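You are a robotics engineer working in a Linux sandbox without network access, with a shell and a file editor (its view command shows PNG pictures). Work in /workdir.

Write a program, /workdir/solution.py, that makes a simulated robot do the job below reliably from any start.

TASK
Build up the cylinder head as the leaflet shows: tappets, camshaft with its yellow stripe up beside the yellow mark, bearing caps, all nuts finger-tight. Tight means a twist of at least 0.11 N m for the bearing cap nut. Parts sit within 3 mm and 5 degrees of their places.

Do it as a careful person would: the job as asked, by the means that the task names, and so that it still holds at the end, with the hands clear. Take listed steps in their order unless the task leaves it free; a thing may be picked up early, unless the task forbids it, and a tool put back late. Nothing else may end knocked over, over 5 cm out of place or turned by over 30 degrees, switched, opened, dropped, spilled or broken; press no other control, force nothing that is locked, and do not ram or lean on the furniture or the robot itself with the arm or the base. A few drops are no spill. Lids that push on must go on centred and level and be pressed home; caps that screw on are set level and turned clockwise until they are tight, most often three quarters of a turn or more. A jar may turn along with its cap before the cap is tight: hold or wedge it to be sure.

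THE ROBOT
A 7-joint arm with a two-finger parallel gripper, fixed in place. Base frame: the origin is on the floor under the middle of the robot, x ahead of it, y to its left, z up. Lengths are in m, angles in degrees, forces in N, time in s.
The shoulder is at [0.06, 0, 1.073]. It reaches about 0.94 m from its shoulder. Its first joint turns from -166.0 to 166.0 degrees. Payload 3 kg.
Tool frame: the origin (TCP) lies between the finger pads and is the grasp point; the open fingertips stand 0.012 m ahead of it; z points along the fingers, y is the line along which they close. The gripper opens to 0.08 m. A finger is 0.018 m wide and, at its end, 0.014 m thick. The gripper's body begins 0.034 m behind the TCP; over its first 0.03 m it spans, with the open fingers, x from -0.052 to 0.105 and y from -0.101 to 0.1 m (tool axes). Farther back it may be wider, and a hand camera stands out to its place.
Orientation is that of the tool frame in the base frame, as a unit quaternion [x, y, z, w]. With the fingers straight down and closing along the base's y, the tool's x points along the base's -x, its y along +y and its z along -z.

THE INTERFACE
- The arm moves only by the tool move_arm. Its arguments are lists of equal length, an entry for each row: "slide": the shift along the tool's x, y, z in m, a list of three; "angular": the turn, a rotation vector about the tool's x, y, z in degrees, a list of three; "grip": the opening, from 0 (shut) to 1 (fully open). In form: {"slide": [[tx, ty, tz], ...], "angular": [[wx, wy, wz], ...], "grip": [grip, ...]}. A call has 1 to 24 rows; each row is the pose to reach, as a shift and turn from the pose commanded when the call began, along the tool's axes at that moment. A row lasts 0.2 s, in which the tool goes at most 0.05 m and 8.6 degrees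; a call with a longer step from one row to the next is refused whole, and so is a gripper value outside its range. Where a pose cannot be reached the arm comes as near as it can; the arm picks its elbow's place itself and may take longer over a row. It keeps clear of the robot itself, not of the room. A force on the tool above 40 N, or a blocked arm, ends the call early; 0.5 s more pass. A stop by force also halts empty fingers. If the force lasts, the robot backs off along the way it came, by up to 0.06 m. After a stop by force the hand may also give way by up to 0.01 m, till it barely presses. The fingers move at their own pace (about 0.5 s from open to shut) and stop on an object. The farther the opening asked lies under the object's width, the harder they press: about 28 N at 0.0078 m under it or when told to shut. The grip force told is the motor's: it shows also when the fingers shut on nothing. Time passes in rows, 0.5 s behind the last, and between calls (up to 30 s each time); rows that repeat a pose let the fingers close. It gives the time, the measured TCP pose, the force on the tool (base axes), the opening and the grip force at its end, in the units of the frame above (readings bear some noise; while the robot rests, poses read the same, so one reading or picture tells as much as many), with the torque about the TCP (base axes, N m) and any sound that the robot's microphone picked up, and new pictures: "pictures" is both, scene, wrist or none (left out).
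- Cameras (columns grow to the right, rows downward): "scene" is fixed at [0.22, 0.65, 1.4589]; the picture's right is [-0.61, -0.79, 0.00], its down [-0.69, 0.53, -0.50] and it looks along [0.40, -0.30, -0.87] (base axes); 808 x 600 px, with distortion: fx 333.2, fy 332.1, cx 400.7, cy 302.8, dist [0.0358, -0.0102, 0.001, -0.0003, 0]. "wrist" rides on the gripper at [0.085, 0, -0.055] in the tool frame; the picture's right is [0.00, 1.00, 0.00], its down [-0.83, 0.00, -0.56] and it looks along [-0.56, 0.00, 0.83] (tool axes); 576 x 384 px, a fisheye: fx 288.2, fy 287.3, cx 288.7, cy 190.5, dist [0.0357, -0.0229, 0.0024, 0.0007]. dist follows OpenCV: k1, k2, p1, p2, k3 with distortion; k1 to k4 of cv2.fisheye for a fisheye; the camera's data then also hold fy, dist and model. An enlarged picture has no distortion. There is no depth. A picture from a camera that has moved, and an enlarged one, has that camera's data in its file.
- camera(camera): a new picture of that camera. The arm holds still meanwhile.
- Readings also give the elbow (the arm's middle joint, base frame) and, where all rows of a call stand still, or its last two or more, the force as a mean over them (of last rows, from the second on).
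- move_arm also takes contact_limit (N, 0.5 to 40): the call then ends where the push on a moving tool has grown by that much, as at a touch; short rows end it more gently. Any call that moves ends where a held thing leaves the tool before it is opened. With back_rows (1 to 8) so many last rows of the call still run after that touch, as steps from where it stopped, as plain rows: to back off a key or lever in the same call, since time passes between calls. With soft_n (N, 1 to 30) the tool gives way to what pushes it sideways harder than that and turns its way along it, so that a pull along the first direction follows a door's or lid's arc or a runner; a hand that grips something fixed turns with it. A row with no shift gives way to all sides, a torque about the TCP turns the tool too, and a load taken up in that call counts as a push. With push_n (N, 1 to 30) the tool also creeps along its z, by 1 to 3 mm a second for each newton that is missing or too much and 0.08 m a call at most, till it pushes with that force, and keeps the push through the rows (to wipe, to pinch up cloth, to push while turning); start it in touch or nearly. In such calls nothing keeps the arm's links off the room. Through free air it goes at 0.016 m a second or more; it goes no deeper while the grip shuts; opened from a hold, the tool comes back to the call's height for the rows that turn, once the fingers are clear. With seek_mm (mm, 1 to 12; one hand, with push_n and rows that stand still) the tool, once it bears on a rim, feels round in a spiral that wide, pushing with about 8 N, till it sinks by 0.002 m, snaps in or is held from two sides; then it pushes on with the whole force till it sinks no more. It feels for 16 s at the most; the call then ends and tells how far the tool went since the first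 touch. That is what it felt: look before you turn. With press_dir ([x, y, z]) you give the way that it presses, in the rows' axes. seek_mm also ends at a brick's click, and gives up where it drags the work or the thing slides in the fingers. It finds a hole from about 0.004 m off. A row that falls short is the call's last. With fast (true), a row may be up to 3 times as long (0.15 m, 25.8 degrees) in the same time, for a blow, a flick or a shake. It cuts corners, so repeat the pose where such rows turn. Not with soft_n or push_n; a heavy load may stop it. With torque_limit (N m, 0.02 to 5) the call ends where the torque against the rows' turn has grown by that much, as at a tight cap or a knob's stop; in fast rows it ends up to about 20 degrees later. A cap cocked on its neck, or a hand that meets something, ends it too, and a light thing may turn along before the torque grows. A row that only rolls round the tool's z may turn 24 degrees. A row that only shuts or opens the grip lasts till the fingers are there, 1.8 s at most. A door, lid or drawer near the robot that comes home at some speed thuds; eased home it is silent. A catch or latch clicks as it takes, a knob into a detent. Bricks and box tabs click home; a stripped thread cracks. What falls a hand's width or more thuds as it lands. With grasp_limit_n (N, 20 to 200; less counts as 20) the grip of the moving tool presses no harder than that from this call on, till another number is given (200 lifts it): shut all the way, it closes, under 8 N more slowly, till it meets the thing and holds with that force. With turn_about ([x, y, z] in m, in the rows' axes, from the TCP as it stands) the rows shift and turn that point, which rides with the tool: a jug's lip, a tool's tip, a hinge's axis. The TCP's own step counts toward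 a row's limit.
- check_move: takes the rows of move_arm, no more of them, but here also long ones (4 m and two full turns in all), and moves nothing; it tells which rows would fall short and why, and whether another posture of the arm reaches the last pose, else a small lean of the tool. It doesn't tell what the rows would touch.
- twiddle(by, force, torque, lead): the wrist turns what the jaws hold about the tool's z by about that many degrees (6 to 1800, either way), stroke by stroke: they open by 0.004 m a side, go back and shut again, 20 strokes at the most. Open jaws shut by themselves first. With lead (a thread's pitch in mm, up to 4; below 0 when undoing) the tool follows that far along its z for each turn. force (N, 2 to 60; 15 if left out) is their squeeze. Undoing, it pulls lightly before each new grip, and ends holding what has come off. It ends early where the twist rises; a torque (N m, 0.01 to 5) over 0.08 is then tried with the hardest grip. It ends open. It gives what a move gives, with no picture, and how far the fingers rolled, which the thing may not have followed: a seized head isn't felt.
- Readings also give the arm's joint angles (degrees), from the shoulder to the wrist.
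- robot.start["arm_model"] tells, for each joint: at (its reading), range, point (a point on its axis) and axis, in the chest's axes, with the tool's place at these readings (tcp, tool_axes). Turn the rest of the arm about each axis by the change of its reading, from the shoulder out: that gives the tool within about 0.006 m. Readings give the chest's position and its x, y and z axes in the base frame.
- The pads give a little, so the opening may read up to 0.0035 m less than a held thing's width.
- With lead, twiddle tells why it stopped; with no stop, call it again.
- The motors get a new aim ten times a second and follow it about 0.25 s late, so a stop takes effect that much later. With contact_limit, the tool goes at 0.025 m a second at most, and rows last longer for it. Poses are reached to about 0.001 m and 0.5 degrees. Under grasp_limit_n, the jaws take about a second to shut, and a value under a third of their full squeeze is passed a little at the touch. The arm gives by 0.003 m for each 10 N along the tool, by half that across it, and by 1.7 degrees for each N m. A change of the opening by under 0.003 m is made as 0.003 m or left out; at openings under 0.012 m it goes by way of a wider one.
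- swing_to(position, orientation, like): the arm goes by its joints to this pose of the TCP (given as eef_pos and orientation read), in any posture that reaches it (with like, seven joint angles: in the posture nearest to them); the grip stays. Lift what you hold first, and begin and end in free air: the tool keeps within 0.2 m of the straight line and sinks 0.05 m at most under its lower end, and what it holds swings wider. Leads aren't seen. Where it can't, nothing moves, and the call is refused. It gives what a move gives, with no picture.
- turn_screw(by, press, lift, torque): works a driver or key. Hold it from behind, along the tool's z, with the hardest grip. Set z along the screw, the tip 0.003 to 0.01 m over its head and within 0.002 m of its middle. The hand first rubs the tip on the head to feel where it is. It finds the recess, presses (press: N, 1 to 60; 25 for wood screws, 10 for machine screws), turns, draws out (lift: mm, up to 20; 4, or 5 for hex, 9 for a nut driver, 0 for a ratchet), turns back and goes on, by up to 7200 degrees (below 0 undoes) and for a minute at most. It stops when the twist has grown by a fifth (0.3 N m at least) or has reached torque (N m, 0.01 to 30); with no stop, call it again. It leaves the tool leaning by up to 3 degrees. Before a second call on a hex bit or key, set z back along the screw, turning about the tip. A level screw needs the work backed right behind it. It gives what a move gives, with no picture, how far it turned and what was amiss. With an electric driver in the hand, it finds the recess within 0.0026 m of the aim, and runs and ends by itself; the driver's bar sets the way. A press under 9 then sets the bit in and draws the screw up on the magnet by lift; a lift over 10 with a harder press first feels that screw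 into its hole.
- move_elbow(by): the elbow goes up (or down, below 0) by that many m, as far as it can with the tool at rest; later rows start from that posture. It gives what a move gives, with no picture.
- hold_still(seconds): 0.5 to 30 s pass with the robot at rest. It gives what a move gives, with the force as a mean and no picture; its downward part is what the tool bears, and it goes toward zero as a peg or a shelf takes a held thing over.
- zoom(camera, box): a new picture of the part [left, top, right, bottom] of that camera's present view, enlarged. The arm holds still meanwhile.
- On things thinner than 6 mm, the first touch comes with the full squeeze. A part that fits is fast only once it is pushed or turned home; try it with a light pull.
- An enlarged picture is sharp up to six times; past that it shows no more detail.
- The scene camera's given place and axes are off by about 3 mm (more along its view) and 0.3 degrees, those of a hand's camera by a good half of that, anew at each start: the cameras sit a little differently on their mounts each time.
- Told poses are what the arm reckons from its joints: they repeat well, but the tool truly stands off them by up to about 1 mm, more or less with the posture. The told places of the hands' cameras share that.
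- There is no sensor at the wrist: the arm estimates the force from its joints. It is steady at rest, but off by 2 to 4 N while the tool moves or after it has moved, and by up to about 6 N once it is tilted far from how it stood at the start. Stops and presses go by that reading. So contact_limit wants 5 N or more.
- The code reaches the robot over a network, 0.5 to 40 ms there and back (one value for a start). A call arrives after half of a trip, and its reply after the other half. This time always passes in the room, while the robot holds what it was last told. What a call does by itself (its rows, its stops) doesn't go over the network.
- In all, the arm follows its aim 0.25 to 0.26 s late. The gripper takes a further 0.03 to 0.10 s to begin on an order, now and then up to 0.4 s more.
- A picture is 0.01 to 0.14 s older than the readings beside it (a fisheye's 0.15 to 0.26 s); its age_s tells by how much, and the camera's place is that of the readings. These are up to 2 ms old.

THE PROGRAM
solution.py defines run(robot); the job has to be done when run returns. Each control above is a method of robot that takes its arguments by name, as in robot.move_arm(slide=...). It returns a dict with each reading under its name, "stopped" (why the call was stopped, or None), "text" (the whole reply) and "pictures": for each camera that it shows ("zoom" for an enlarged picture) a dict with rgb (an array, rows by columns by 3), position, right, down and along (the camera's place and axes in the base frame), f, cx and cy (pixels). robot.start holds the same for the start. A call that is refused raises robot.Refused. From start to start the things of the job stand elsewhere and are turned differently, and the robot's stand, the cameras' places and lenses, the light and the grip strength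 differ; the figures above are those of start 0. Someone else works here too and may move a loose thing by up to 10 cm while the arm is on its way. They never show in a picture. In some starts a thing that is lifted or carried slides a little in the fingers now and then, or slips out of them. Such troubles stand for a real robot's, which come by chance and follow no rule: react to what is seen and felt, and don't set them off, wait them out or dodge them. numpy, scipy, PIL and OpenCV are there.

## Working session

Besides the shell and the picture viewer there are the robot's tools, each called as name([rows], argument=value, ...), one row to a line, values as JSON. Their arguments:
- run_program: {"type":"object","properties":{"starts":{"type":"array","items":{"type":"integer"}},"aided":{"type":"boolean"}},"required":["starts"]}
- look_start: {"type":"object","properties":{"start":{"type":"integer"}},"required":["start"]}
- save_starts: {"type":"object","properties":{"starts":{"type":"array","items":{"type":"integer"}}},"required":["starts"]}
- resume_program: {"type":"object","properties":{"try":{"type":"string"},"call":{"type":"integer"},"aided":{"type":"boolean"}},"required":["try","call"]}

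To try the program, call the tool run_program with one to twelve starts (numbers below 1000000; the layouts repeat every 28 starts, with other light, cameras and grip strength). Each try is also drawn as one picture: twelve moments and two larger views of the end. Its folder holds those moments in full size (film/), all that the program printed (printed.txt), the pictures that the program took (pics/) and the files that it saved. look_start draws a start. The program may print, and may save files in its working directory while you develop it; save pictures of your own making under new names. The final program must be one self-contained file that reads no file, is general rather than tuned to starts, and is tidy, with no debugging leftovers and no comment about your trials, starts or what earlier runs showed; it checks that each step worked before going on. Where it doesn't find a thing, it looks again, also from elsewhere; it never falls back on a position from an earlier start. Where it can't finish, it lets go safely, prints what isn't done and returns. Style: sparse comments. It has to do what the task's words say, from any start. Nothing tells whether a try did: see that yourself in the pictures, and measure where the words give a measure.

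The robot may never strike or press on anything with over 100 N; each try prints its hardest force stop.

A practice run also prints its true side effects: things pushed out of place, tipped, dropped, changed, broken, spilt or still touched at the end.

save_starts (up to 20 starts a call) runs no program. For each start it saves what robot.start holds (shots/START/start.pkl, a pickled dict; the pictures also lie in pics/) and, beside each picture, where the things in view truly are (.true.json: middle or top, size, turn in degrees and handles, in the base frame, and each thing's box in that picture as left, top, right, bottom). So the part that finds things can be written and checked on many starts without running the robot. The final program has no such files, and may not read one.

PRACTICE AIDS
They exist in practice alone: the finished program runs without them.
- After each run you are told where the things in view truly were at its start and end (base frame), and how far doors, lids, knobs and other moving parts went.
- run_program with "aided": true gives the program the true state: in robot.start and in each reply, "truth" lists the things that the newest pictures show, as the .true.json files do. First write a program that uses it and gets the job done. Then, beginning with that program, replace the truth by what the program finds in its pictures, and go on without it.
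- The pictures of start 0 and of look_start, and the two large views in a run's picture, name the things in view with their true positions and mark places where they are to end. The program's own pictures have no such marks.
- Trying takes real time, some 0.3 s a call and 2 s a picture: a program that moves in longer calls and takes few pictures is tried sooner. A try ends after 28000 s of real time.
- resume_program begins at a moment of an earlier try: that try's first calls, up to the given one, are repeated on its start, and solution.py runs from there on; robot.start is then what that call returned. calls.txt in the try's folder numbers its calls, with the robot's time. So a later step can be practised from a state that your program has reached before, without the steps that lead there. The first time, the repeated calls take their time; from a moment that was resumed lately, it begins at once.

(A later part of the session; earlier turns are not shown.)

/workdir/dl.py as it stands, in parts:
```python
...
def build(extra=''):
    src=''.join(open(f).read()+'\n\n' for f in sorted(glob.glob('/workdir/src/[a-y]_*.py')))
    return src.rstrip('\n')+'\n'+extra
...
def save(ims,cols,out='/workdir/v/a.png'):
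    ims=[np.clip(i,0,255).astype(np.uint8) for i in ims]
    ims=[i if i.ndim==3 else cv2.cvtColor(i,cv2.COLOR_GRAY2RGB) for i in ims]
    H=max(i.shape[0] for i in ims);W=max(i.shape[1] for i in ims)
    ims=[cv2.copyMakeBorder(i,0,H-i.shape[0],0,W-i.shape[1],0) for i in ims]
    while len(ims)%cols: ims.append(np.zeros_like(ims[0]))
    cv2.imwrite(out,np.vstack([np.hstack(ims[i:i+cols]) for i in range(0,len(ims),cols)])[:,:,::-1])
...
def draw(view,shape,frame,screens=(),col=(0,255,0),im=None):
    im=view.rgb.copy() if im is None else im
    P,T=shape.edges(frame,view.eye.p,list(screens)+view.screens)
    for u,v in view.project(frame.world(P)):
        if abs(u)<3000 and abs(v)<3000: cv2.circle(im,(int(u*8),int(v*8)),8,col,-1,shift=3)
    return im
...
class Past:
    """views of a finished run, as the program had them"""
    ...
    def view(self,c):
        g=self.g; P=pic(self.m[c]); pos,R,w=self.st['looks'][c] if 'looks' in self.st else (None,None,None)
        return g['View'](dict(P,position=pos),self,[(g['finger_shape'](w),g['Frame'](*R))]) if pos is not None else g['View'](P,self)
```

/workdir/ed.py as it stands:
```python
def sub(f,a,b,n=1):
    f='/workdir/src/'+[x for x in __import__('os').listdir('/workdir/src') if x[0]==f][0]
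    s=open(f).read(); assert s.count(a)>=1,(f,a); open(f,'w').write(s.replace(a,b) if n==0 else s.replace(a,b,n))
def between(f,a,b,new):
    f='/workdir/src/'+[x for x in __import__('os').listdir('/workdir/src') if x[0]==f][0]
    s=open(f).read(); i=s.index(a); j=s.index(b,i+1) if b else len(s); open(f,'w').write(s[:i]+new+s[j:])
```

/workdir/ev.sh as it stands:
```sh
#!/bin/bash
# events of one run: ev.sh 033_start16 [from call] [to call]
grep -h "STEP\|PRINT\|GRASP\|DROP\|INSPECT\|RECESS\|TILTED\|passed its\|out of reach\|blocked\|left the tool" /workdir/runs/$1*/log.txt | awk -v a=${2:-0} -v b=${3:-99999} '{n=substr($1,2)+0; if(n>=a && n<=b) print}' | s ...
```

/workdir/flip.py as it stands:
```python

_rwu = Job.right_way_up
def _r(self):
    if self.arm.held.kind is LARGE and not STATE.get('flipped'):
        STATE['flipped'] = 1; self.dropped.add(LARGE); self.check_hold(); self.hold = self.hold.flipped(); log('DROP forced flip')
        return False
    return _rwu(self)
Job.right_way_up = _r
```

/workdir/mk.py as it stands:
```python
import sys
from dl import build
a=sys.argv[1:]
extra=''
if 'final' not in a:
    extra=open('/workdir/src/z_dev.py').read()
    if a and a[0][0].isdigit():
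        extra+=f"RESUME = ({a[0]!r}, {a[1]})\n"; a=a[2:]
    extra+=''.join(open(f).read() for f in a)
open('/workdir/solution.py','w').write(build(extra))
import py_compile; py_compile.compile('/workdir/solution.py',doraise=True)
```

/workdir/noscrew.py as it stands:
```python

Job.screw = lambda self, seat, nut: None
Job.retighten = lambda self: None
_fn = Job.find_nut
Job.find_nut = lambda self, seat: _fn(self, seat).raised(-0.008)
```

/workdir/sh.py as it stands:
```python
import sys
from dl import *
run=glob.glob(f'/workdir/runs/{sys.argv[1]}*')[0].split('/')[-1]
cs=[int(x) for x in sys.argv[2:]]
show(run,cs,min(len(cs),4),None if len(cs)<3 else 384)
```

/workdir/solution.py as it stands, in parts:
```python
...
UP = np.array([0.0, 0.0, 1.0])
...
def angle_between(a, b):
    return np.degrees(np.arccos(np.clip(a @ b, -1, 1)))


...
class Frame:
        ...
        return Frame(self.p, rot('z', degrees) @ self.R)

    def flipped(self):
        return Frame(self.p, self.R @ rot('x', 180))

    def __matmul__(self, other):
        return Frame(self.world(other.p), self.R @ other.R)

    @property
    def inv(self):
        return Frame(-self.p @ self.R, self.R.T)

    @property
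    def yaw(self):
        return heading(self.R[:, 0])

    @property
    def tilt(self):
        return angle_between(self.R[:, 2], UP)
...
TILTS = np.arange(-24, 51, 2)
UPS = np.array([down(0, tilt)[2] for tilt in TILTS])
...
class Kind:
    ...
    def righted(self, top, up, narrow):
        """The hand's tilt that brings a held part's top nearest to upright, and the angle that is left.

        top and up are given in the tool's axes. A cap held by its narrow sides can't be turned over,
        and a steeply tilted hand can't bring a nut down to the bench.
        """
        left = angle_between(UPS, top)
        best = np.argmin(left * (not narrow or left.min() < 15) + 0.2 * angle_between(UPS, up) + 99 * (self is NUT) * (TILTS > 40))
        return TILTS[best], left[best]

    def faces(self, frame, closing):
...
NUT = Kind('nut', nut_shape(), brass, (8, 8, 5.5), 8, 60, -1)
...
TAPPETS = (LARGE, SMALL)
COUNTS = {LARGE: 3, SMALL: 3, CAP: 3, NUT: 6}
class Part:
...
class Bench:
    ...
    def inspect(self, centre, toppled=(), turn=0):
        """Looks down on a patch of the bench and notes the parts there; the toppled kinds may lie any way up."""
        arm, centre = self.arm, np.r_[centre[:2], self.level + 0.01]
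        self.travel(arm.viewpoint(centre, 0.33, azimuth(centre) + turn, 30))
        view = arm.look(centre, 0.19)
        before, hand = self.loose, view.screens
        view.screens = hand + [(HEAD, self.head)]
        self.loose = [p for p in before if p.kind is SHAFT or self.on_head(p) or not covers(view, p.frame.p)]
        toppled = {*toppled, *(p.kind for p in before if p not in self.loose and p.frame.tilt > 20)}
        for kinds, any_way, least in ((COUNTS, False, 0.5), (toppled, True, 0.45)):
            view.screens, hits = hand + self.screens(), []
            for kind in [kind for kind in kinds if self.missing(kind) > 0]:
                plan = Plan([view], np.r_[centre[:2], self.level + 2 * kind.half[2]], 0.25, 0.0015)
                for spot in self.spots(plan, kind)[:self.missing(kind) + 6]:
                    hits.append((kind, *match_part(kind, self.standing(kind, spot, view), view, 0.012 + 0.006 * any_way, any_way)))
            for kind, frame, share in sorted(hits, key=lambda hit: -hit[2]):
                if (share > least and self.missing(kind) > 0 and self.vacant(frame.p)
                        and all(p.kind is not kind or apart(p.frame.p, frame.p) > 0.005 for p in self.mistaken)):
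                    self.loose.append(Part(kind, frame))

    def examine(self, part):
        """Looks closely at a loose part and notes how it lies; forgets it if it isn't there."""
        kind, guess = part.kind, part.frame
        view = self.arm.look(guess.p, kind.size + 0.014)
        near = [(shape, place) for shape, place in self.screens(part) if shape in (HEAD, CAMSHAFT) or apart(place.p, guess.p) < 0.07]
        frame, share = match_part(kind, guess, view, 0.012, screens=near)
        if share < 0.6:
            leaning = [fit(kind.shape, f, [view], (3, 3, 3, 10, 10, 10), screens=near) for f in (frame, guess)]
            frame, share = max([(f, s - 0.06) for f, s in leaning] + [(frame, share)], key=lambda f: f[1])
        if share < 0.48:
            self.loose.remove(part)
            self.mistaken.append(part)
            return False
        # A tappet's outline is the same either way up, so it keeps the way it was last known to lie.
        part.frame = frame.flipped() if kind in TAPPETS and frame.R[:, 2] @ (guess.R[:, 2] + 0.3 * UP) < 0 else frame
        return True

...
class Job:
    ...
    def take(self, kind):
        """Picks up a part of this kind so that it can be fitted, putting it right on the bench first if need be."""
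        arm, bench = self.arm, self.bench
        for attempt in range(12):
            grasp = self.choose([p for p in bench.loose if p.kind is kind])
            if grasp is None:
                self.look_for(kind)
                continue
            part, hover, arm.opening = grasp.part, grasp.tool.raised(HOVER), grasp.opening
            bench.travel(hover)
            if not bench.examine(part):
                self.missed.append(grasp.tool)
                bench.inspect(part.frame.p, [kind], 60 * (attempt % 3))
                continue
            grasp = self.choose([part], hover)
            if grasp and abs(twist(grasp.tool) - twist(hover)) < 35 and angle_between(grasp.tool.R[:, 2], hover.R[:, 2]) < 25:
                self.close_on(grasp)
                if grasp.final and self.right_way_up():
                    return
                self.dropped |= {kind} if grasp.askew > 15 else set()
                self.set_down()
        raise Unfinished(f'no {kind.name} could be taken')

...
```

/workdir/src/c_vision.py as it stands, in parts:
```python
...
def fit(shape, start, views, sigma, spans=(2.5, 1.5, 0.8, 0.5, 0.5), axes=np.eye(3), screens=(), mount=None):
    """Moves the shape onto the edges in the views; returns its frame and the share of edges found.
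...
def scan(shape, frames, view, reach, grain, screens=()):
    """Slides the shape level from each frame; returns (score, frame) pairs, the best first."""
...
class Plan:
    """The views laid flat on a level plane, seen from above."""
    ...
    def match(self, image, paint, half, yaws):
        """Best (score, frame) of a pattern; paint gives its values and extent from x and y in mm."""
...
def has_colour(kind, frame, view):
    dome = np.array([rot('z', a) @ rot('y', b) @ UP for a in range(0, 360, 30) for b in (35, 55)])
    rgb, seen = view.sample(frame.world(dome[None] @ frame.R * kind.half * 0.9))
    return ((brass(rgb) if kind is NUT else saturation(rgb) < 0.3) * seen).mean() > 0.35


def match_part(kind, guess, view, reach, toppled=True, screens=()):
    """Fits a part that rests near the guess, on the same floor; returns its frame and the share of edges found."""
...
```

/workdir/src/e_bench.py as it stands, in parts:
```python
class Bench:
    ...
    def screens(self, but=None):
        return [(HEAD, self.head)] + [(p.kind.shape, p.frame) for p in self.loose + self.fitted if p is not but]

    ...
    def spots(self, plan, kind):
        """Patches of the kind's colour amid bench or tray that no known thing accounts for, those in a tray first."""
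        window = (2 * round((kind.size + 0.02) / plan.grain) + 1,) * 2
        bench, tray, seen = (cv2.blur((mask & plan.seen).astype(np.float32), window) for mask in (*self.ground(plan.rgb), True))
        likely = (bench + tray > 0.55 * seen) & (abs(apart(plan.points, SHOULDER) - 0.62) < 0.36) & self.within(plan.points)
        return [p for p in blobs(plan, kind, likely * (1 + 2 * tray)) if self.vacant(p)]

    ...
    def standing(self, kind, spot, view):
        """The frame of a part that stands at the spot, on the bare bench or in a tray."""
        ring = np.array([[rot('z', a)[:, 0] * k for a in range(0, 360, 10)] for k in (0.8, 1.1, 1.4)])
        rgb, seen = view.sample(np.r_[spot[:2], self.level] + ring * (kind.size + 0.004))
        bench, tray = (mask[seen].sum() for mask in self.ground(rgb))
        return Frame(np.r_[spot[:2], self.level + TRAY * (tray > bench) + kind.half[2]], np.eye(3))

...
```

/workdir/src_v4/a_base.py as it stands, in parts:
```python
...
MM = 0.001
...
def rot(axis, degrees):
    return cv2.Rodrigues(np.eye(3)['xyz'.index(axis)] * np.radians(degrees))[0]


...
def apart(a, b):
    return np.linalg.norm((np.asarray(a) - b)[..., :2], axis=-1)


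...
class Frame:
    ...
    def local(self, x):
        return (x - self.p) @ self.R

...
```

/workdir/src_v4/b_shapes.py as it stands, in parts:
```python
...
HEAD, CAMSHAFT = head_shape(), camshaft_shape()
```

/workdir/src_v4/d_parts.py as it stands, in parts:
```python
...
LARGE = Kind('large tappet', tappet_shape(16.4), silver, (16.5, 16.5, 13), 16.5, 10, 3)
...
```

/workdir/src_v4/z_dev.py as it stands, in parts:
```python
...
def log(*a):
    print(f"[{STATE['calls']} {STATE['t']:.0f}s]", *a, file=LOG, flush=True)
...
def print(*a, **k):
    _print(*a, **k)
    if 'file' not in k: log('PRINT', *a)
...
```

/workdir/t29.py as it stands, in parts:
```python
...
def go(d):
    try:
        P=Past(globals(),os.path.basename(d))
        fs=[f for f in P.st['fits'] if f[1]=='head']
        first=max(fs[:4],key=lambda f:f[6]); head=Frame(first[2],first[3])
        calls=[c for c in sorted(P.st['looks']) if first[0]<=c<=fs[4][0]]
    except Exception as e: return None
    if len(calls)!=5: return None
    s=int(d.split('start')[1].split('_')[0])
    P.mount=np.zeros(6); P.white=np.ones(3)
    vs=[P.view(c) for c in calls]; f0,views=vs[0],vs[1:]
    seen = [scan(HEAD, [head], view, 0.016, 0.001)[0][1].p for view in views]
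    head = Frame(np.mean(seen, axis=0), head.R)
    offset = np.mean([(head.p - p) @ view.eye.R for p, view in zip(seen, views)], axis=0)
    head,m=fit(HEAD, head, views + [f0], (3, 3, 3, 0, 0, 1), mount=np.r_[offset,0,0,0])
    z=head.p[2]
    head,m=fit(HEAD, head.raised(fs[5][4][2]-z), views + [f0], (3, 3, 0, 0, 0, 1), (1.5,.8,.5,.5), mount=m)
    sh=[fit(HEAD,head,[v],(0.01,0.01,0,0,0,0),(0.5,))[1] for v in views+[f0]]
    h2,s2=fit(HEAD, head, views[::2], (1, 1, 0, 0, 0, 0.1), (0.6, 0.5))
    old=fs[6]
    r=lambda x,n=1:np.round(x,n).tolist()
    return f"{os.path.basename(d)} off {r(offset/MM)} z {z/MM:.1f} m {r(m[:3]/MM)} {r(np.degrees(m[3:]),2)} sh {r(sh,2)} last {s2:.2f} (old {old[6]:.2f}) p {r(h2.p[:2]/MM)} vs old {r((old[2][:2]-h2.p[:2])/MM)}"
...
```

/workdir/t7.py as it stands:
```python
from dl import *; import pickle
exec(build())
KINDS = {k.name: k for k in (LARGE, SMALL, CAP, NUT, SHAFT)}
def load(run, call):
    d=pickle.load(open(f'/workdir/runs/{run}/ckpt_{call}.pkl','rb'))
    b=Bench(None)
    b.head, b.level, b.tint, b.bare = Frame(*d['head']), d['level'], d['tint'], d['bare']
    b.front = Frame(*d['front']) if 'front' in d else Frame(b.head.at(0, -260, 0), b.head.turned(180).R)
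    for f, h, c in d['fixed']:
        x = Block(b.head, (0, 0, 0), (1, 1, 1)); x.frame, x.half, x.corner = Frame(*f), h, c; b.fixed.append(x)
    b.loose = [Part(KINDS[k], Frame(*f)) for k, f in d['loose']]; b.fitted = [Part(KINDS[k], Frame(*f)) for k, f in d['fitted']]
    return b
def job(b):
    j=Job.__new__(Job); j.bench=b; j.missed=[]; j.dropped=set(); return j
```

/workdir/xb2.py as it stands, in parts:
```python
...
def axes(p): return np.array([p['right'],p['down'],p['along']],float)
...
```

```bash
cd /workdir && sed -i "s/if len(calls)!=5: return None/if len(calls)!=5 or len(fs)<7: return None/" t29.py && time python3 t29.py
```

```text
026_start10 off [0.4, 1.8, 0.9] z 824.0 m [0.8, 1.0, 2.1] [0.08, -0.11, 0.05] sh [0.79, 0.77, 0.69, 0.62, 0.92] last 0.76 (old 0.76) p [518.0, 517.3] vs old [-0.0, 0.0]
028_start10 off [0.4, 1.1, 0.5] z 825.0 m [0.3, 0.1, 2.0] [-0.2, 0.05, -0.07] sh [0.79, 0.79, 0.78, 0.66, 0.85] last 0.80 (old 0.79) p [517.8, 517.4] vs old [-0.0, 0.0]
028_start12 off [1.0, -0.2, -0.2] z 824.9 m [0.1, -0.1, -1.1] [-0.13, 0.18, -0.13] sh [0.75, 0.71, 0.69, 0.65, 0.91] last 0.74 (old 0.74) p [482.4, 481.9] vs old [-0.0, -0.0]
028_start13 off [0.8, 2.0, 1.0] z 823.8 m [1.3, 0.9, 0.7] [-0.1, -0.13, -0.14] sh [0.77, 0.71, 0.76, 0.7, 0.94] last 0.77 (old 0.77) p [581.8, 150.5] vs old [-0.0, -0.0]
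028_start14 off [0.6, -0.4, -0.4] z 823.9 m [-0.3, -0.5, -2.1] [-0.26, 0.19, -0.01] sh [0.82, 0.81, 0.76, 0.7, 0.94] last 0.80 (old 0.80) p [446.7, 517.2] vs old [0.0, -0.0]
028_start15 off [-2.8, -1.1, -0.5] z 824.0 m [-2.9, -1.3, -0.2] [-0.12, 0.13, -0.04] sh [0.86, 0.87, 0.76, 0.73, 0.92] last 0.83 (old 0.83) p [482.5, 482.0] vs old [0.0, -0.0]
028_start16 off [1.5, 1.4, 0.6] z 823.6 m [0.7, 0.7, 0.8] [-0.08, 0.23, 0.21] sh [0.81, 0.84, 0.72, 0.71, 0.91] last 0.79 (old 0.79) p [446.6, 588.5] vs old [-0.0, 0.0]
028_start17 off [2.5, -0.0, 0.3] z 824.2 m [1.7, -2.8, 4.7] [-0.33, 0.21, -0.06] sh [0.79, 0.79, 0.77, 0.72, 0.93] last 0.80 (old 0.81) p [411.7, 553.1] vs old [0.0, 0.0]
028_start18 off [1.7, 3.7, 1.7] z 822.9 m [1.4, 1.9, 1.3] [-0.14, -0.0, -0.12] sh [0.8, 0.7, 0.69, 0.65, 0.93] last 0.76 (old 0.77) p [375.6, 517.6] vs old [-0.0, -0.0]
028_start19 off [-0.9, 0.4, 0.2] z 826.1 m [-1.2, -0.0, 1.0] [-0.1, 0.11, 0.04] sh [0.78, 0.82, 0.8, 0.66, 0.92] last 0.81 (old 0.81) p [447.2, 517.5] vs old [-0.0, -0.0]
028_start20 off [1.7, 0.5, 0.2] z 823.6 m [1.8, -0.0, -0.7] [-0.19, -0.05, -0.05] sh [0.78, 0.67, 0.73, 0.68, 0.93] last 0.77 (old 0.77) p [374.8, 446.3] vs old [0.0, -0.0]
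032_start21 off [2.1, 1.7, 1.2] z 825.8 m [1.6, 0.7, 4.6] [0.17, -0.01, -0.54] sh [0.66, 0.71, 0.74, 0.54, 0.94] last 0.71 (old 0.70) p [376.0, 445.8] vs old [0.0, 0.0]
032_start22 off [0.3, -0.7, -0.4] z 822.9 m [0.7, -0.1, -2.8] [-0.11, -0.14, -0.28] sh [0.74, 0.78, 0.58, 0.74, 0.84] last 0.68 (old 0.67) p [446.9, 375.8] vs old [0.0, -0.0]
032_start23 off [-1.7, 0.3, 0.0] z 823.7 m [-2.0, -0.3, -0.6] [-0.26, 0.13, -0.21] sh [0.8, 0.74, 0.77, 0.72, 0.94] last 0.80 (old 0.80) p [482.1, 410.8] vs old [-0.0, 0.0]
032_start24 off [-1.3, -0.6, -0.3] z 824.4 m [-1.8, 0.2, -1.1] [0.03, 0.1, -0.25] sh [0.82, 0.9, 0.78, 0.7, 0.86] last 0.80 (old 0.81) p [517.4, 517.4] vs old [0.0, 0.0]
032_start25 off [0.8, 1.1, 0.7] z 823.7 m [0.6, -0.2, 2.1] [-0.1, 0.03, -0.13] sh [0.73, 0.67, 0.8, 0.73, 0.94] last 0.79 (old 0.79) p [446.6, 446.8] vs old [0.0, -0.0]
032_start26 off [3.7, -1.4, -0.8] z 824.8 m [3.2, -0.2, -3.5] [-0.02, 0.12, 0.1] sh [0.79, 0.84, 0.78, 0.77, 0.92] last 0.81 (old 0.47) p [731.7, 100.4] vs old [-0.5, -0.8]
033_start16 off [1.7, 1.3, 0.5] z 824.5 m [1.5, 0.9, 0.3] [-0.04, 0.05, 0.18] sh [0.81, 0.83, 0.71, 0.71, 0.94] last 0.79 (old 0.79) p [446.7, 588.3] vs old [-0.0, 0.0]
033_start17 off [2.8, 0.1, 0.4] z 824.3 m [2.3, -2.1, 4.0] [-0.18, 0.08, 0.06] sh [0.81, 0.75, 0.73, 0.68, 0.96] last 0.80 (old 0.79) p [411.7, 552.9] vs old [-0.0, -0.0]
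033_start20 off [1.9, 0.9, 0.3] z 823.5 m [1.3, 0.4, -1.0] [-0.11, 0.04, -0.28] sh [0.77, 0.67, 0.77, 0.67, 0.94] last 0.77 (old 0.77) p [374.8, 446.4] vs old [-0.0, -0.0]
033_start22 off [0.5, -0.8, -0.5] z 823.4 m [0.3, 0.0, -2.8] [-0.11, -0.07, -0.26] sh [0.79, 0.72, 0.65, 0.79, 0.85] last 0.73 (old 0.72) p [446.9, 375.8] vs old [-0.0, -0.0]
033_start24 off [-1.4, -0.8, -0.4] z 824.6 m [-1.2, -0.5, -0.8] [-0.1, -0.04, -0.08] sh [0.71, 0.86, 0.79, 0.83, 0.85] last 0.78 (old 0.78) p [517.8, 517.3] vs old [0.0, 0.0]
033_start26 off [4.5, -1.4, -0.8] z 824.4 m [3.2, -0.2, -3.3] [-0.05, 0.09, -0.18] sh [0.79, 0.84, 0.76, 0.77, 0.72] last 0.80 (old 0.50) p [731.7, 100.4] vs old [-0.2, -0.2]
037_start27 off [0.3, 2.2, 1.0] z 823.1 m [0.4, 0.6, 1.0] [-0.22, 0.04, 0.14] sh [0.8, 0.72, 0.79, 0.72, 0.93] last 0.79 (old 0.79) p [446.2, 446.9] vs old [0.0, -0.0]
037_start31 off [-1.6, -4.1, -2.2] z 824.4 m [-2.7, -1.9, -5.1] [-0.08, 0.2, -0.26] sh [0.88, 0.82, 0.76, 0.88, 0.88] last 0.86 (old 0.85) p [306.4, 517.2] vs old [-0.0, -0.0]
037_start32 off [1.2, 0.9, 0.3] z 823.7 m [1.3, 1.1, -1.4] [-0.12, -0.13, -0.16] sh [0.78, 0.75, 0.8, 0.68, 0.94] last 0.79 (old 0.79) p [447.1, 446.8] vs old [-0.0, 0.0]
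037_start39 off [-2.2, -0.5, -0.3] z 823.5 m [-1.5, -1.1, -0.4] [-0.2, -0.11, 0.14] sh [0.83, 0.8, 0.75, 0.77, 0.91] last 0.81 (old 0.80) p [375.9, 446.8] vs old [0.0, 0.0]
037_start44 off [0.4, -0.9, -0.2] z 823.9 m [-0.8, -1.0, 1.0] [0.03, 0.28, -0.32] sh [0.78, 0.82, 0.69, 0.73, 0.95] last 0.76 (old 0.75) p [447.3, 587.5] vs old [-0.0, -0.0]
037_start45 off [0.5, -0.7, -0.2] z 823.9 m [0.2, -0.5, -0.3] [0.03, -0.01, -0.32] sh [0.82, 0.82, 0.72, 0.76, 0.95] last 0.79 (old 0.78) p [412.4, 552.8] vs old [0.0, -0.0]
037_start48 off [-1.1, -0.6, -0.0] z 822.9 m [-2.3, -0.9, 0.2] [-0.08, 0.22, -0.3] sh [0.69, 0.66, 0.69, 0.68, 0.92] last 0.70 (old 0.70) p [376.5, 446.7] vs old [0.0, -0.0]
037_start50 off [-1.8, 1.9, 1.0] z 823.4 m [-1.7, 1.9, 0.9] [0.09, -0.08, -0.49] sh [0.55, 0.69, 0.68, 0.63, 0.91] last 0.61 (old 0.62) p [447.2, 377.2] vs old [0.0, 0.0]
037_start52 off [-1.6, 0.6, 0.3] z 824.2 m [-1.3, -1.0, 1.5] [-0.26, -0.04, 0.06] sh [0.82, 0.86, 0.73, 0.76, 0.86] last 0.78 (old 0.78) p [516.9, 518.0] vs old [0.0, 0.0]
037_start54 off [1.2, -1.0, -0.7] z 825.4 m [1.9, -0.6, -3.5] [-0.33, -0.31, 0.02] sh [0.73, 0.76, 0.65, 0.64, 0.86] last 0.72 (old 0.73) p [731.9, 99.6] vs old [0.0, -0.0]
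039_start16 off [1.4, 1.2, 0.4] z 824.5 m [0.8, 0.6, 0.4] [-0.08, 0.17, 0.24] sh [0.76, 0.65, 0.72, 0.74, 0.92] last 0.78 (old 0.78) p [446.7, 588.3] vs old [-0.0, 0.0]
039_start17 off [2.8, 0.0, 0.5] z 824.3 m [1.2, -2.5, 4.0] [-0.29, 0.31, -0.23] sh [0.81, 0.81, 0.75, 0.69, 0.95] last 0.80 (old 0.80) p [411.7, 552.9] vs old [-0.0, -0.0]
039_start22 off [0.5, -0.8, -0.5] z 823.1 m [0.2, -0.1, -2.8] [-0.13, -0.03, -0.3] sh [0.74, 0.77, 0.66, 0.7, 0.84] last 0.72 (old 0.71) p [446.9, 375.8] vs old [0.0, -0.0]
039_start24 off [-1.5, -0.4, -0.3] z 824.5 m [-1.7, 0.2, -1.2] [0.01, 0.1, -0.25] sh [0.82, 0.9, 0.81, 0.82, 0.86] last 0.83 (old 0.83) p [517.5, 517.3] vs old [0.0, 0.0]
039_start26 off [3.9, -1.8, -1.0] z 824.1 m [2.5, -0.5, -3.2] [-0.12, 0.3, -0.08] sh [0.85, 0.88, 0.77, 0.82, 0.86] last 0.83 (old 0.53) p [731.6, 100.8] vs old [-0.4, -0.8]
039_start3 off [0.0, -0.6, -0.7] z 822.9 m [0.0, 0.7, -4.5] [-0.07, -0.0, 0.19] sh [0.84, 0.52, 0.66, 0.67, 0.94] last 0.77 (old 0.77) p [305.6, 517.4] vs old [0.0, -0.0]
039_start4 off [3.3, -0.7, -0.3] z 824.2 m [2.6, -0.1, -0.3] [0.19, 0.09, -0.26] sh [0.77, 0.64, 0.72, 0.71, 0.94] last 0.77 (old 0.75) p [447.0, 446.5] vs old [-0.0, 0.0]
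040_start57 off [-0.3, 3.8, 1.6] z 824.5 m [-0.4, 3.2, 0.0] [-0.13, 0.03, -0.07] sh [0.85, 0.87, 0.79, 0.82, 0.89] last 0.83 (old 0.27) p [482.7, 482.1] vs old [-2.2, -2.4]
040_start63 off [0.4, 0.8, 0.5] z 824.0 m [0.3, -0.3, 2.6] [-0.07, 0.01, 0.05] sh [0.78, 0.88, 0.8, 0.79, 0.9] last 0.82 (old 0.83) p [588.7, 516.4] vs old [-0.0, 0.0]
040_start65 off [-0.4, 0.7, 0.4] z 823.3 m [-0.2, 0.5, 1.1] [0.07, -0.05, -0.11] sh [0.77, 0.78, 0.76, 0.65, 0.95] last 0.77 (old 0.77) p [481.8, 552.9] vs old [0.0, 0.0]
040_start69 off [-0.2, -1.6, -0.7] z 824.5 m [-0.4, -1.9, -0.3] [-0.14, 0.06, 0.14] sh [0.83, 0.72, 0.67, 0.73, 0.95] last 0.77 (old 0.77) p [582.2, 150.0] vs old [-0.0, -0.0]
040_start77 off [0.6, -1.9, -1.0] z 823.5 m [0.0, 0.2, -4.7] [0.03, 0.03, -0.24] sh [0.76, 0.32, 0.69, 0.72, 0.95] last 0.75 (old 0.74) p [375.9, 447.4] vs old [0.0, -0.0]
040_start79 off [2.7, 1.8, 0.9] z 822.4 m [1.2, 1.2, 1.7] [0.06, 0.38, 0.06] sh [0.7, 0.73, 0.54, 0.65, 0.91] last 0.62 (old 0.65) p [482.0, 411.5] vs old [-0.0, -0.0]
real	0m10.661s
user	0m19.364s
sys	0m1.330s
```

```bash
cd /workdir && ./ev.sh 040_start65 0 400 170 | head -70; python3 - <<'E'
from dl import *
exec(build())
P=Past(globals(),'040_start77')
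fs=[f for f in P.st['fits'] if f[1]=='head']
P.white=np.ones(3)
calls=[c for c in sorted(P.st['looks']) if fs[0][0]<=c<=fs[4][0]]
v=P.view(calls[2]); print(v.picture.get('age_s'))
f,s=fit(HEAD,P.head,[v],(3,3,0,0,0,1)); print((f.p-P.head.p)/MM,s)
save([draw(v,HEAD,P.head)],1)
E
grep -m40 "" runs/040_start77/log.txt | sed -n 20,34p | cut -c1-220
```

```text
[29] INSPECT [0.19, 0.694] [] missing [0, 0, 3, 6]
[31] INSPECT [0.724, 0.266] [] missing [0, 0, 0, 0]
[31] STEP 0 large 1 ['large', -129] call 31
[34] GRASP large [130.0, 651.0, 757.0] lies 0 final True tilt 0 askew 0 shift 0.0 w 33.0 room 18.3 err [-0.6, -0.0, -0.1] yaw -4.0 tt 0
[39] DROP forced flip
[41] TILTED large silver [0.027, 0.723, 0.785] -40.0 50
[47] GRASP large [229.0, 664.0, 757.0] lies 0 final True tilt 0 askew 0 shift 0.0 w 33.0 room 19.8 err [-0.5, -0.1, -0.1] yaw -4.0 tt 0
[52] RECESS large False err [0.4, 0.5, 0.5] yaw -4.0 tt 0
[59] STEP 1 large 2 ['large', -29] call 59
[61] GRASP large [210.0, 761.0, 757.0] lies 0 final True tilt 0 askew 0 shift 0.0 w 33.0 room 18.0 err [-0.7, -0.2, -0.1] yaw -4.0 tt 0
[66] RECESS large False err [0.9, 0.2, 0.4] yaw -4.0 tt 0
[73] STEP 2 large 3 ['large', 71] call 73
[77] INSPECT [0.027, 0.723] ['large'] missing [0, 0, 0, 0]
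[79] GRASP large [56.0, 724.0, 753.0] lies 0 final True tilt 0 askew 0 shift 0.0 w 33.0 room 34.0 err [-0.9, 0.5, -0.1] yaw -5.0 tt 0
[84] RECESS large False err [0.7, 0.4, 0.5] yaw -5.0 tt 0
[84] DROP 3
[85] PRINT large 3: a large slipped out of the fingers
[88] TILTED large silver [0.067, 0.788, 0.753] 25.0 180
[88] INSPECT [0.209, 0.698] ['large'] missing [0, 0, 0, 0]
[90] GRASP large [66.0, 788.0, 753.0] lies 0 final True tilt 0 askew 0 shift 0.0 w 33.0 room 50.0 err [-1.1, -0.2, -0.1] yaw -5.0 tt 180
[95] TILTED large silver [0.066, 0.788, 0.783] 25.0 180
[95] RECESS large True err [0.5, 0.2, 0.8] yaw 5.0 tt 180
[97] TILTED large silver [0.027, 0.733, 0.786] 39.0 130
[103] TILTED large silver [0.051, 0.741, 0.753] 64.0 180
[105] INSPECT [0.027, 0.733] ['large'] missing [1, 0, 0, 0]
[120] INSPECT [0.05, 0.739] ['large'] missing [0, 0, 0, 0]
[122] GRASP large [51.0, 740.0, 753.0] lies 0 final True tilt 0 askew 0 shift 0.0 w 33.0 room 34.2 err [-0.2, -0.7, -0.1] yaw -4.0 tt 180
[127] TILTED large silver [0.051, 0.74, 0.783] 64.0 180
[127] RECESS large True err [0.3, 0.4, 0.4] yaw -4.0 tt 180
[129] TILTED large silver [0.028, 0.733, 0.786] 74.0 130
[135] TILTED large silver [0.051, 0.742, 0.753] 110.0 180
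[137] INSPECT [0.027, 0.733] ['large'] missing [0, 0, 0, 0]
[139] GRASP large [51.0, 742.0, 753.0] lies 0 final True tilt 0 askew 0 shift 0.0 w 33.0 room 34.3 err [0.3, -0.0, -0.1] yaw 0.0 tt 180
[144] TILTED large silver [0.051, 0.742, 0.783] 110.0 180
[144] RECESS large True err [-0.0, -0.2, 0.7] yaw -0.0 tt 180
[146] TILTED large silver [0.027, 0.733, 0.785] 105.0 130
[152] TILTED large silver [0.053, 0.724, 0.753] 55.0 180
[154] INSPECT [0.027, 0.733] ['large'] missing [0, 0, 0, 0]
[156] GRASP large [53.0, 724.0, 753.0] lies 0 final True tilt 0 askew 0 shift 0.0 w 33.0 room 34.0 err [0.1, 0.1, -0.1] yaw -5.0 tt 180
[161] TILTED large silver [0.053, 0.724, 0.783] 55.0 180
[161] RECESS large True err [0.2, -0.0, 0.9] yaw -5.0 tt 180
[163] TILTED large silver [0.026, 0.723, 0.783] 71.0 136
[169] TILTED large silver [0.053, 0.721, 0.753] 45.0 180
[171] INSPECT [0.027, 0.723] ['large'] missing [0, 0, 0, 0]
[173] GRASP large [52.0, 721.0, 753.0] lies 0 final True tilt 0 askew 0 shift 0.0 w 33.0 room 34.0 err [-0.6, -0.2, -0.1] yaw -5.0 tt 180
[178] TILTED large silver [0.053, 0.721, 0.783] 45.0 180
[178] RECESS large True err [0.2, -0.0, 0.4] yaw -5.0 tt 180
[180] TILTED large silver [0.027, 0.732, 0.786] 60.0 130
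[186] TILTED large silver [0.051, 0.728, 0.753] 11.0 180
[188] INSPECT [0.027, 0.733] ['large'] missing [1, 0, 0, 0]
[203] INSPECT [0.052, 0.727] ['large'] missing [0, 0, 0, 0]
[203] PRINT Stopped: no large could be taken. Not done: large 3, small 1, small 2, small 3, camshaft, cap 1, cap 2, cap 3, nut 1, nut 2, nut 3, nut 4, nut 5, nut 6, going
0.178
[1.18265069 0.1847679  0.        ] 0.7290104822404598
[17 32s] fit head [376.4, 447.6, 819.9] yaw -44.91 tilt 0.0 moved [0.4, -0.4, -4.6] [0.0, 0.0, 0.1] share 0.95 
[17 32s] fit head [376.3, 447.7, 819.6] yaw 135.10 tilt 0.0 moved [0.3, -0.3, 1.1] [0.0, 0.0, 0.1] share 0.38 
[18 36s]   mv 13  [0.3018, 0.5118, 0.9169] F [0.6, -0.5, -0.1] Mz 0.25 w 0.08 0.0 j [74, 15, -9, 123, 4, 42, 87] elb 1.36  
[19 36s]    zoom
[20 39s]   mv 15  [0.4504, 0.4262, 0.9272] F [0.8, -0.8, -1.6] Mz 0.12 w 0.08 0.0 j [54, 35, -4, 88, -6, 90, -13] elb 1.29  
[21 39s]    zoom
[22 43s]   mv 15  [0.4509, 0.3832, 0.9178] F [0.5, 0.0, -0.1] Mz 0.15 w 0.08 0.1 j [35, 12, 10, 128, -3, 40, -108] elb 1.36  
[23 43s]    zoom
[24 46s]   mv 14  [0.3065, 0.4759, 0.9298] F [-0.9, -0.6, 0.8] Mz 0.07 w 0.08 0.1 j [32, 8, 24, 146, -34, -3, -155] elb 1.38  
[25 46s]    zoom
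[25 46s] fit head [376.1, 447.4, 823.6] yaw -44.91 tilt 0.0 moved [-0.3, -0.2, 3.7] [0.0, 0.0, 0.0] share ([0.66, -0.86, -3.41], [-0.14, -0.08, 0.01]) 
[26 51s]   mv 18  [0.3541, 0.4242, 0.897] F [-0.1, -0.1, -1.6] Mz 0.36 w 0.0 23.4 j [48, 10, 7, 134, -3, 36, -88] elb 1.37  
[27 52s]   mv 9 {'contact_limit': 5} [0.3548, 0.424, 0.8904] F [0.2, -1.1, -0.6] Mz 0.39 w 0.0 22.9 j [48, 12, 7, 134, -3, 35, -88] elb 1.37 STOP stopped in row 6: the force on the tool changed by as much as was asked; t
[28 54s]   mv 6 {'push_n': 5} [0.3548, 0.424, 0.8903] F [-1.2, -3.1, 5.9] Mz 0.38 w 0.0 22.8 j [48, 12, 7, 134, -3, 35, -87] elb 1.37  
[29 55s]   mv 3  [0.3551, 0.4241, 0.9172] F [0.7, -0.5, -1.5] Mz 0.08 w 0.0 22.9 j [47, 8, 8, 134, -2, 39, -88] elb 1.37  
```

```bash
cd /workdir && grep -v "  mv" runs/040_start65/log.txt | awk '{n=substr($1,2)+0; if((n>=103 && n<=105)||(n>=186&&n<=188)) print}' | cut -c1-190; python3 sh.py 040_start65 103 105 137 188 2>&1 | tail -2
```

```text
[103 188s] TILTED large silver tappet [0.051, 0.741, 0.753] 64.0 180
[103 188s]    zoom
[103 188s] fit large tappet [34.5, 741.0, 758.0] yaw 176.33 tilt 91.4 moved [0.4, -1.5, 1.6] [0.1, 1.4, 2.7] share 0.44 err [-16.5, -0.0, 5.0] yaw 2.3 true tilt 180
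[103 188s] fit large tappet [26.7, 733.9, 764.2] yaw -177.41 tilt 128.9 moved [-0.1, 1.0, 3.3] [-3.2, 1.9, -4.2] share 0.11 err [-24.3, -7.1, 11.2] yaw -1.4 true tilt 180
[105 192s]    zoom
[105 192s] fit small tappet [169.7, 706.1, 756.9] yaw 0.00 tilt 0.0 moved [0.5, 0.2, 0.0] [0.0, 0.0, 0.0] share 0.87 err [-1.3, 0.1, -0.1] yaw -4.0 true tilt 0
[105 192s] INSPECT [0.027, 0.733] ['large tappet'] missing [1, 0, 0, 0]
[186 330s] TILTED large silver tappet [0.051, 0.728, 0.753] 11.0 180
[186 330s]    zoom
[186 330s] fit large tappet [35.9, 722.1, 759.4] yaw -157.72 tilt 92.0 moved [2.6, 0.6, 3.0] [-0.7, 1.9, 2.0] share 0.47 err [-15.1, -5.9, 6.4] yaw 1.3 true tilt 180
[186 330s] fit large tappet [27.4, 731.1, 761.3] yaw -178.42 tilt 123.2 moved [0.6, -1.8, 0.4] [7.9, -1.9, 10.5] share 0.08 err [-23.6, 3.1, 8.3] yaw 0.6 true tilt 180
[188 333s]    zoom
[188 333s] fit small tappet [170.1, 706.2, 756.9] yaw 0.00 tilt 0.0 moved [-0.7, 0.3, 0.0] [0.0, 0.0, 0.0] share 0.87 err [-0.9, 0.2, -0.1] yaw -4.0 true tilt 0
[188 333s] INSPECT [0.027, 0.733] ['large tappet'] missing [1, 0, 0, 0]
```

View /workdir/v/a.png

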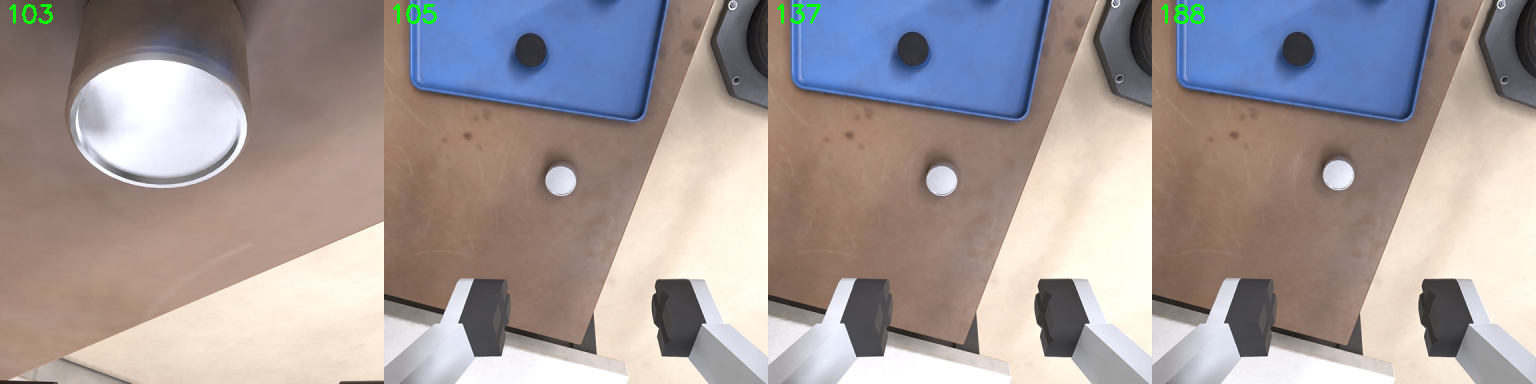

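```bash
cd /workdir && cat > t30.py <<'E'
from t7 import *
b=load('040_start65',73); P=Past(globals(),'040_start65')
b.loose=[p for p in b.loose if p.kind is not LARGE]
for c in (105,137,188):
    view=P.view(c); hand=view.screens; view.screens=hand+b.screens()
    kind=LARGE
    plan = Plan([view], np.r_[0.027,0.733, b.level + 2 * kind.half[2]], 0.25, 0.0015)
    sp=b.spots(plan,kind); print(c,np.round(sp,3))
    for s in sp[:3]:
        g=b.standing(kind,s,view)
        for any_way in (False,True):
            f,sh=match_part(kind,g,view,0.012+0.006*any_way,any_way); print('  ',np.round(f.p,4),round(f.tilt),round(sh,2), has_colour(kind,f,view))
        for _,found in scan(kind.shape,[g],view,0.012,0.0015)[:1]:
            f,sh=fit(kind.shape, found, [view], (2, 2, 0, 0, 0, 0), (1.5, 0.8, 0.5, 0.5)); print('   raw',np.round(f.p,4),sh,has_colour(kind,f,view))
E
python3 t30.py
```

```text
105 [[0.051 0.739 0.766]]
   [0.0492 0.7407 0.7529] 0 0.48 True
   [0.0492 0.7407 0.7529] 0 0.48 True
   raw [0.0492 0.7407 0.7529] 0.479221920288077 True
137 [[0.051 0.742 0.766]]
   [0.0496 0.7425 0.7529] 0 0.52 True
   [0.0496 0.7425 0.7529] 0 0.52 True
   raw [0.0496 0.7425 0.7529] 0.5167841731379584 True
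188 [[0.051 0.728 0.766]]
   [0.0497 0.7283 0.7529] 0 0.45 True
   [0.0497 0.7283 0.7529] 0 0.45 True
   raw [0.0497 0.7283 0.7529] 0.4500920672747033 True
```

```bash
cd /workdir && cat > t31.py <<'E'
from t7 import *
import re
from multiprocessing import Pool
NAMES = {'large tappet': 'large silver tappet', 'small tappet': 'small black tappet', 'bearing cap': 'bearing cap', 'nut': 'bearing cap nut'}
def go(d):
    run=os.path.basename(d); out=[]
    try:
        P=Past(globals(),run); tr=P.st['truths']
        ck=sorted(int(f.split('_')[-1][:-4]) for f in glob.glob(d+'/ckpt_*.pkl'))
        b=load(run,ck[0])
    except Exception as e: return []
    b.loose=[];b.fitted=[]
    for l in open(d+'/log.txt'):
        m=re.match(r"\[(\d+) \d+s\] INSPECT \[(.*?), (.*?)\] \[(.+?)\] missing",l)
        if not m: continue
        c=int(m[1]); centre=np.array([float(m[2]),float(m[3])])
        if not tr.get(c): continue
        for name in re.findall("'(.*?)'",m[4]):
            kind=KINDS[name]
            view=P.view(c); view.screens=view.screens+b.screens()
            plan = Plan([view], np.r_[centre, b.level + 2 * kind.half[2]], 0.25, 0.0015)
            for s in b.spots(plan,kind)[:10]:
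                f,sh=match_part(kind,b.standing(kind,s,view),view,0.018,True)
                t=min(tr[c],key=lambda x:apart(x['centre'],f.p)); dist=apart(t['centre'],f.p)
                shaft=[x for x in tr[c] if x['name']=='camshaft' and abs(Frame(x['centre'],rot('z',x['yaw'])).local(f.p)[1])<0.03 and apart(x['centre'],f.p)<0.18]
                cls='true' if t['name']==NAMES[name] and dist<0.007 else 'near' if dist<0.03 or shaft else 'false'
                out.append((name,cls,round(float(sh),2),t.get('tilt'),run,c))
    return out
with Pool(2) as p: R=sum(p.map(go,sorted(glob.glob('/workdir/runs/0[34]*'))),[])
for name in NAMES:
    print(name)
    print('  true',sorted((r[2],r[3]) for r in R if r[0]==name and r[1]=='true')[:25],sum(r[0]==name and r[1]=='true' for r in R))
    print('  false',sorted((r[2] for r in R if r[0]==name and r[1]=='false'),reverse=True)[:25])
E
time python3 t31.py
```

```text
large tappet
  true [(0.45, 180), (0.48, 180), (0.52, 180), (0.62, 180), (0.67, 180), (0.69, 0), (0.69, 180), (0.72, 0), (0.72, 180), (0.73, 0), (0.73, 0), (0.74, 0), (0.76, 0), (0.76, 0), (0.76, 180), (0.78, 0), (0.78, 0), (0.78, 0), (0.78, 0), (0.78, 0), (0.79, 0), (0.79, 0), (0.8, 0), (0.8, 0), (0.8, 0)] 40
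  false [0.66, 0.49, 0.49, 0.48, 0.48, 0.47, 0.46, 0.46, 0.45, 0.39, 0.36, 0.33, 0.33, 0.28, 0.25, 0.22, 0.21, 0.15, 0.09]
small tappet
  true [(0.45, 90), (0.54, 90), (0.57, 90), (0.6, 90), (0.63, 90), (0.64, 180), (0.66, 90), (0.7, 0), (0.75, 0), (0.75, 0), (0.76, 0), (0.77, 0), (0.77, 0), (0.78, 0), (0.78, 0), (0.78, 0), (0.79, 0), (0.79, 0), (0.79, 0), (0.79, 0), (0.79, 0), (0.8, 0), (0.8, 0), (0.81, 0), (0.81, 0)] 37
  false [0.46, 0.34, 0.33, 0.32, 0.31, 0.31, 0.23, 0.0, 0.0, 0.0, 0.0, 0.0, 0.0, 0.0, 0.0, 0.0, 0.0, 0.0, 0.0, 0.0, 0.0, 0.0, 0.0, 0.0, 0.0]
bearing cap
  true [(0.59, 180), (0.64, 0), (0.64, 90), (0.67, 0), (0.67, 90), (0.72, 0), (0.72, 0), (0.73, 0), (0.74, 0), (0.74, 0), (0.75, 0), (0.76, 0), (0.76, 90), (0.76, 90), (0.77, 0), (0.79, 0), (0.79, 0), (0.8, 0), (0.8, 0), (0.81, 0)] 20
  false [0.65, 0.56, 0.47, 0.45, 0.45, 0.45, 0.44, 0.44, 0.43, 0.43, 0.43, 0.42, 0.42, 0.39, 0.39, 0.38, 0.38, 0.37, 0.36, 0.35, 0.33, 0.33, 0.32, 0.28, 0.27]
nut
  true [(0.47, 95), (0.52, 102), (0.53, 95), (0.54, 95), (0.54, 102), (0.56, 95), (0.56, 95), (0.57, 95), (0.65, 95), (0.66, 0), (0.67, 0), (0.67, 102), (0.69, 0), (0.69, 99), (0.7, 0), (0.71, 0), (0.71, 0), (0.73, 0), (0.73, 0), (0.74, 0), (0.75, 0), (0.75, 0), (0.75, 0), (0.75, 0), (0.76, 0)] 39
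  false [0.49, 0.45, 0.33, 0.11, 0.0, 0.0, 0.0, 0.0]
real	1m7.330s
user	2m3.764s
sys	0m3.120s
```

```bash
cd /workdir && python3 - <<'E'
from ed import *
sub('d',"""        top and up are given in the tool's axes. A cap held by its narrow sides can't be turned over,
        and a steeply tilted hand can't bring a nut down to the bench.
        \"\"\"
        left = angle_between(UPS, top)
        best = np.argmin(left * (not narrow or left.min() < 15) + 0.2 * angle_between(UPS, up) + 99 * (self is NUT) * (TILTS > 40))
        return TILTS[best], left[best]
""","""        top and up are given in the tool's axes. A part tipped too little falls back on its head, a cap held
        by its narrow sides can't be turned over, and a steeply tilted hand can't bring a nut down to the bench.
        \"\"\"
        left = angle_between(UPS, top)
        outcome = np.where(left > 125, 180, left) * (not narrow or left.min() < 15)
        best = np.argmin(outcome + 0.2 * angle_between(UPS, up) + 99 * (self is NUT) * (TILTS > 40))
        return TILTS[best], left[best]
""")
sub('d',"""    @property
    def blocks(self):
""","""    def like(self, frame):
        \"\"\"The part as newly seen. A tappet's outline is the same either way up, so it keeps the way it lay.\"\"\"
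        return frame.flipped() if self.kind in TAPPETS and frame.R[:, 2] @ (self.frame.R[:, 2] + 0.3 * UP) < 0 else frame

    @property
    def blocks(self):
""")
sub('e',"""        # A tappet's outline is the same either way up, so it keeps the way it was last known to lie.
        part.frame = frame.flipped() if kind in TAPPETS and frame.R[:, 2] @ (guess.R[:, 2] + 0.3 * UP) < 0 else frame
""","""        part.frame = part.like(frame)
""")
sub('e',"""        toppled = {*toppled, *(p.kind for p in before if p not in self.loose and p.frame.tilt > 20)}
        for kinds, any_way, least in ((COUNTS, False, 0.5), (toppled, True, 0.45)):
""","""        before = [p for p in before if p not in self.loose]
        toppled = {*toppled, *(p.kind for p in before if p.frame.tilt > 20)}
        for kinds, any_way, least in ((COUNTS, False, 0.5), (toppled, True, 0.4)):
""")
sub('e',"""                    self.loose.append(Part(kind, frame))

    def examine""","""                    same = [p for p in before + self.mistaken[-1:] if p.kind is kind and apart(p.frame.p, frame.p) < 0.04]
                    self.loose.append(Part(kind, same[0].like(frame) if same else frame))

    def examine""")
sub('f',"for attempt in range(12):","for attempt in range(20):")
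E
python3 mk.py final && wc -l solution.py && python3 -m pyflakes solution.py 2>&1 | head; awk 'length>135' solution.py | wc -l
```

```text
1471 solution.py
python3.13: No module named pyflakes
0
```

```bash
cd /workdir && python3 mk.py noscrew.py drop2.py flip.py
```

```text
(no output)
```

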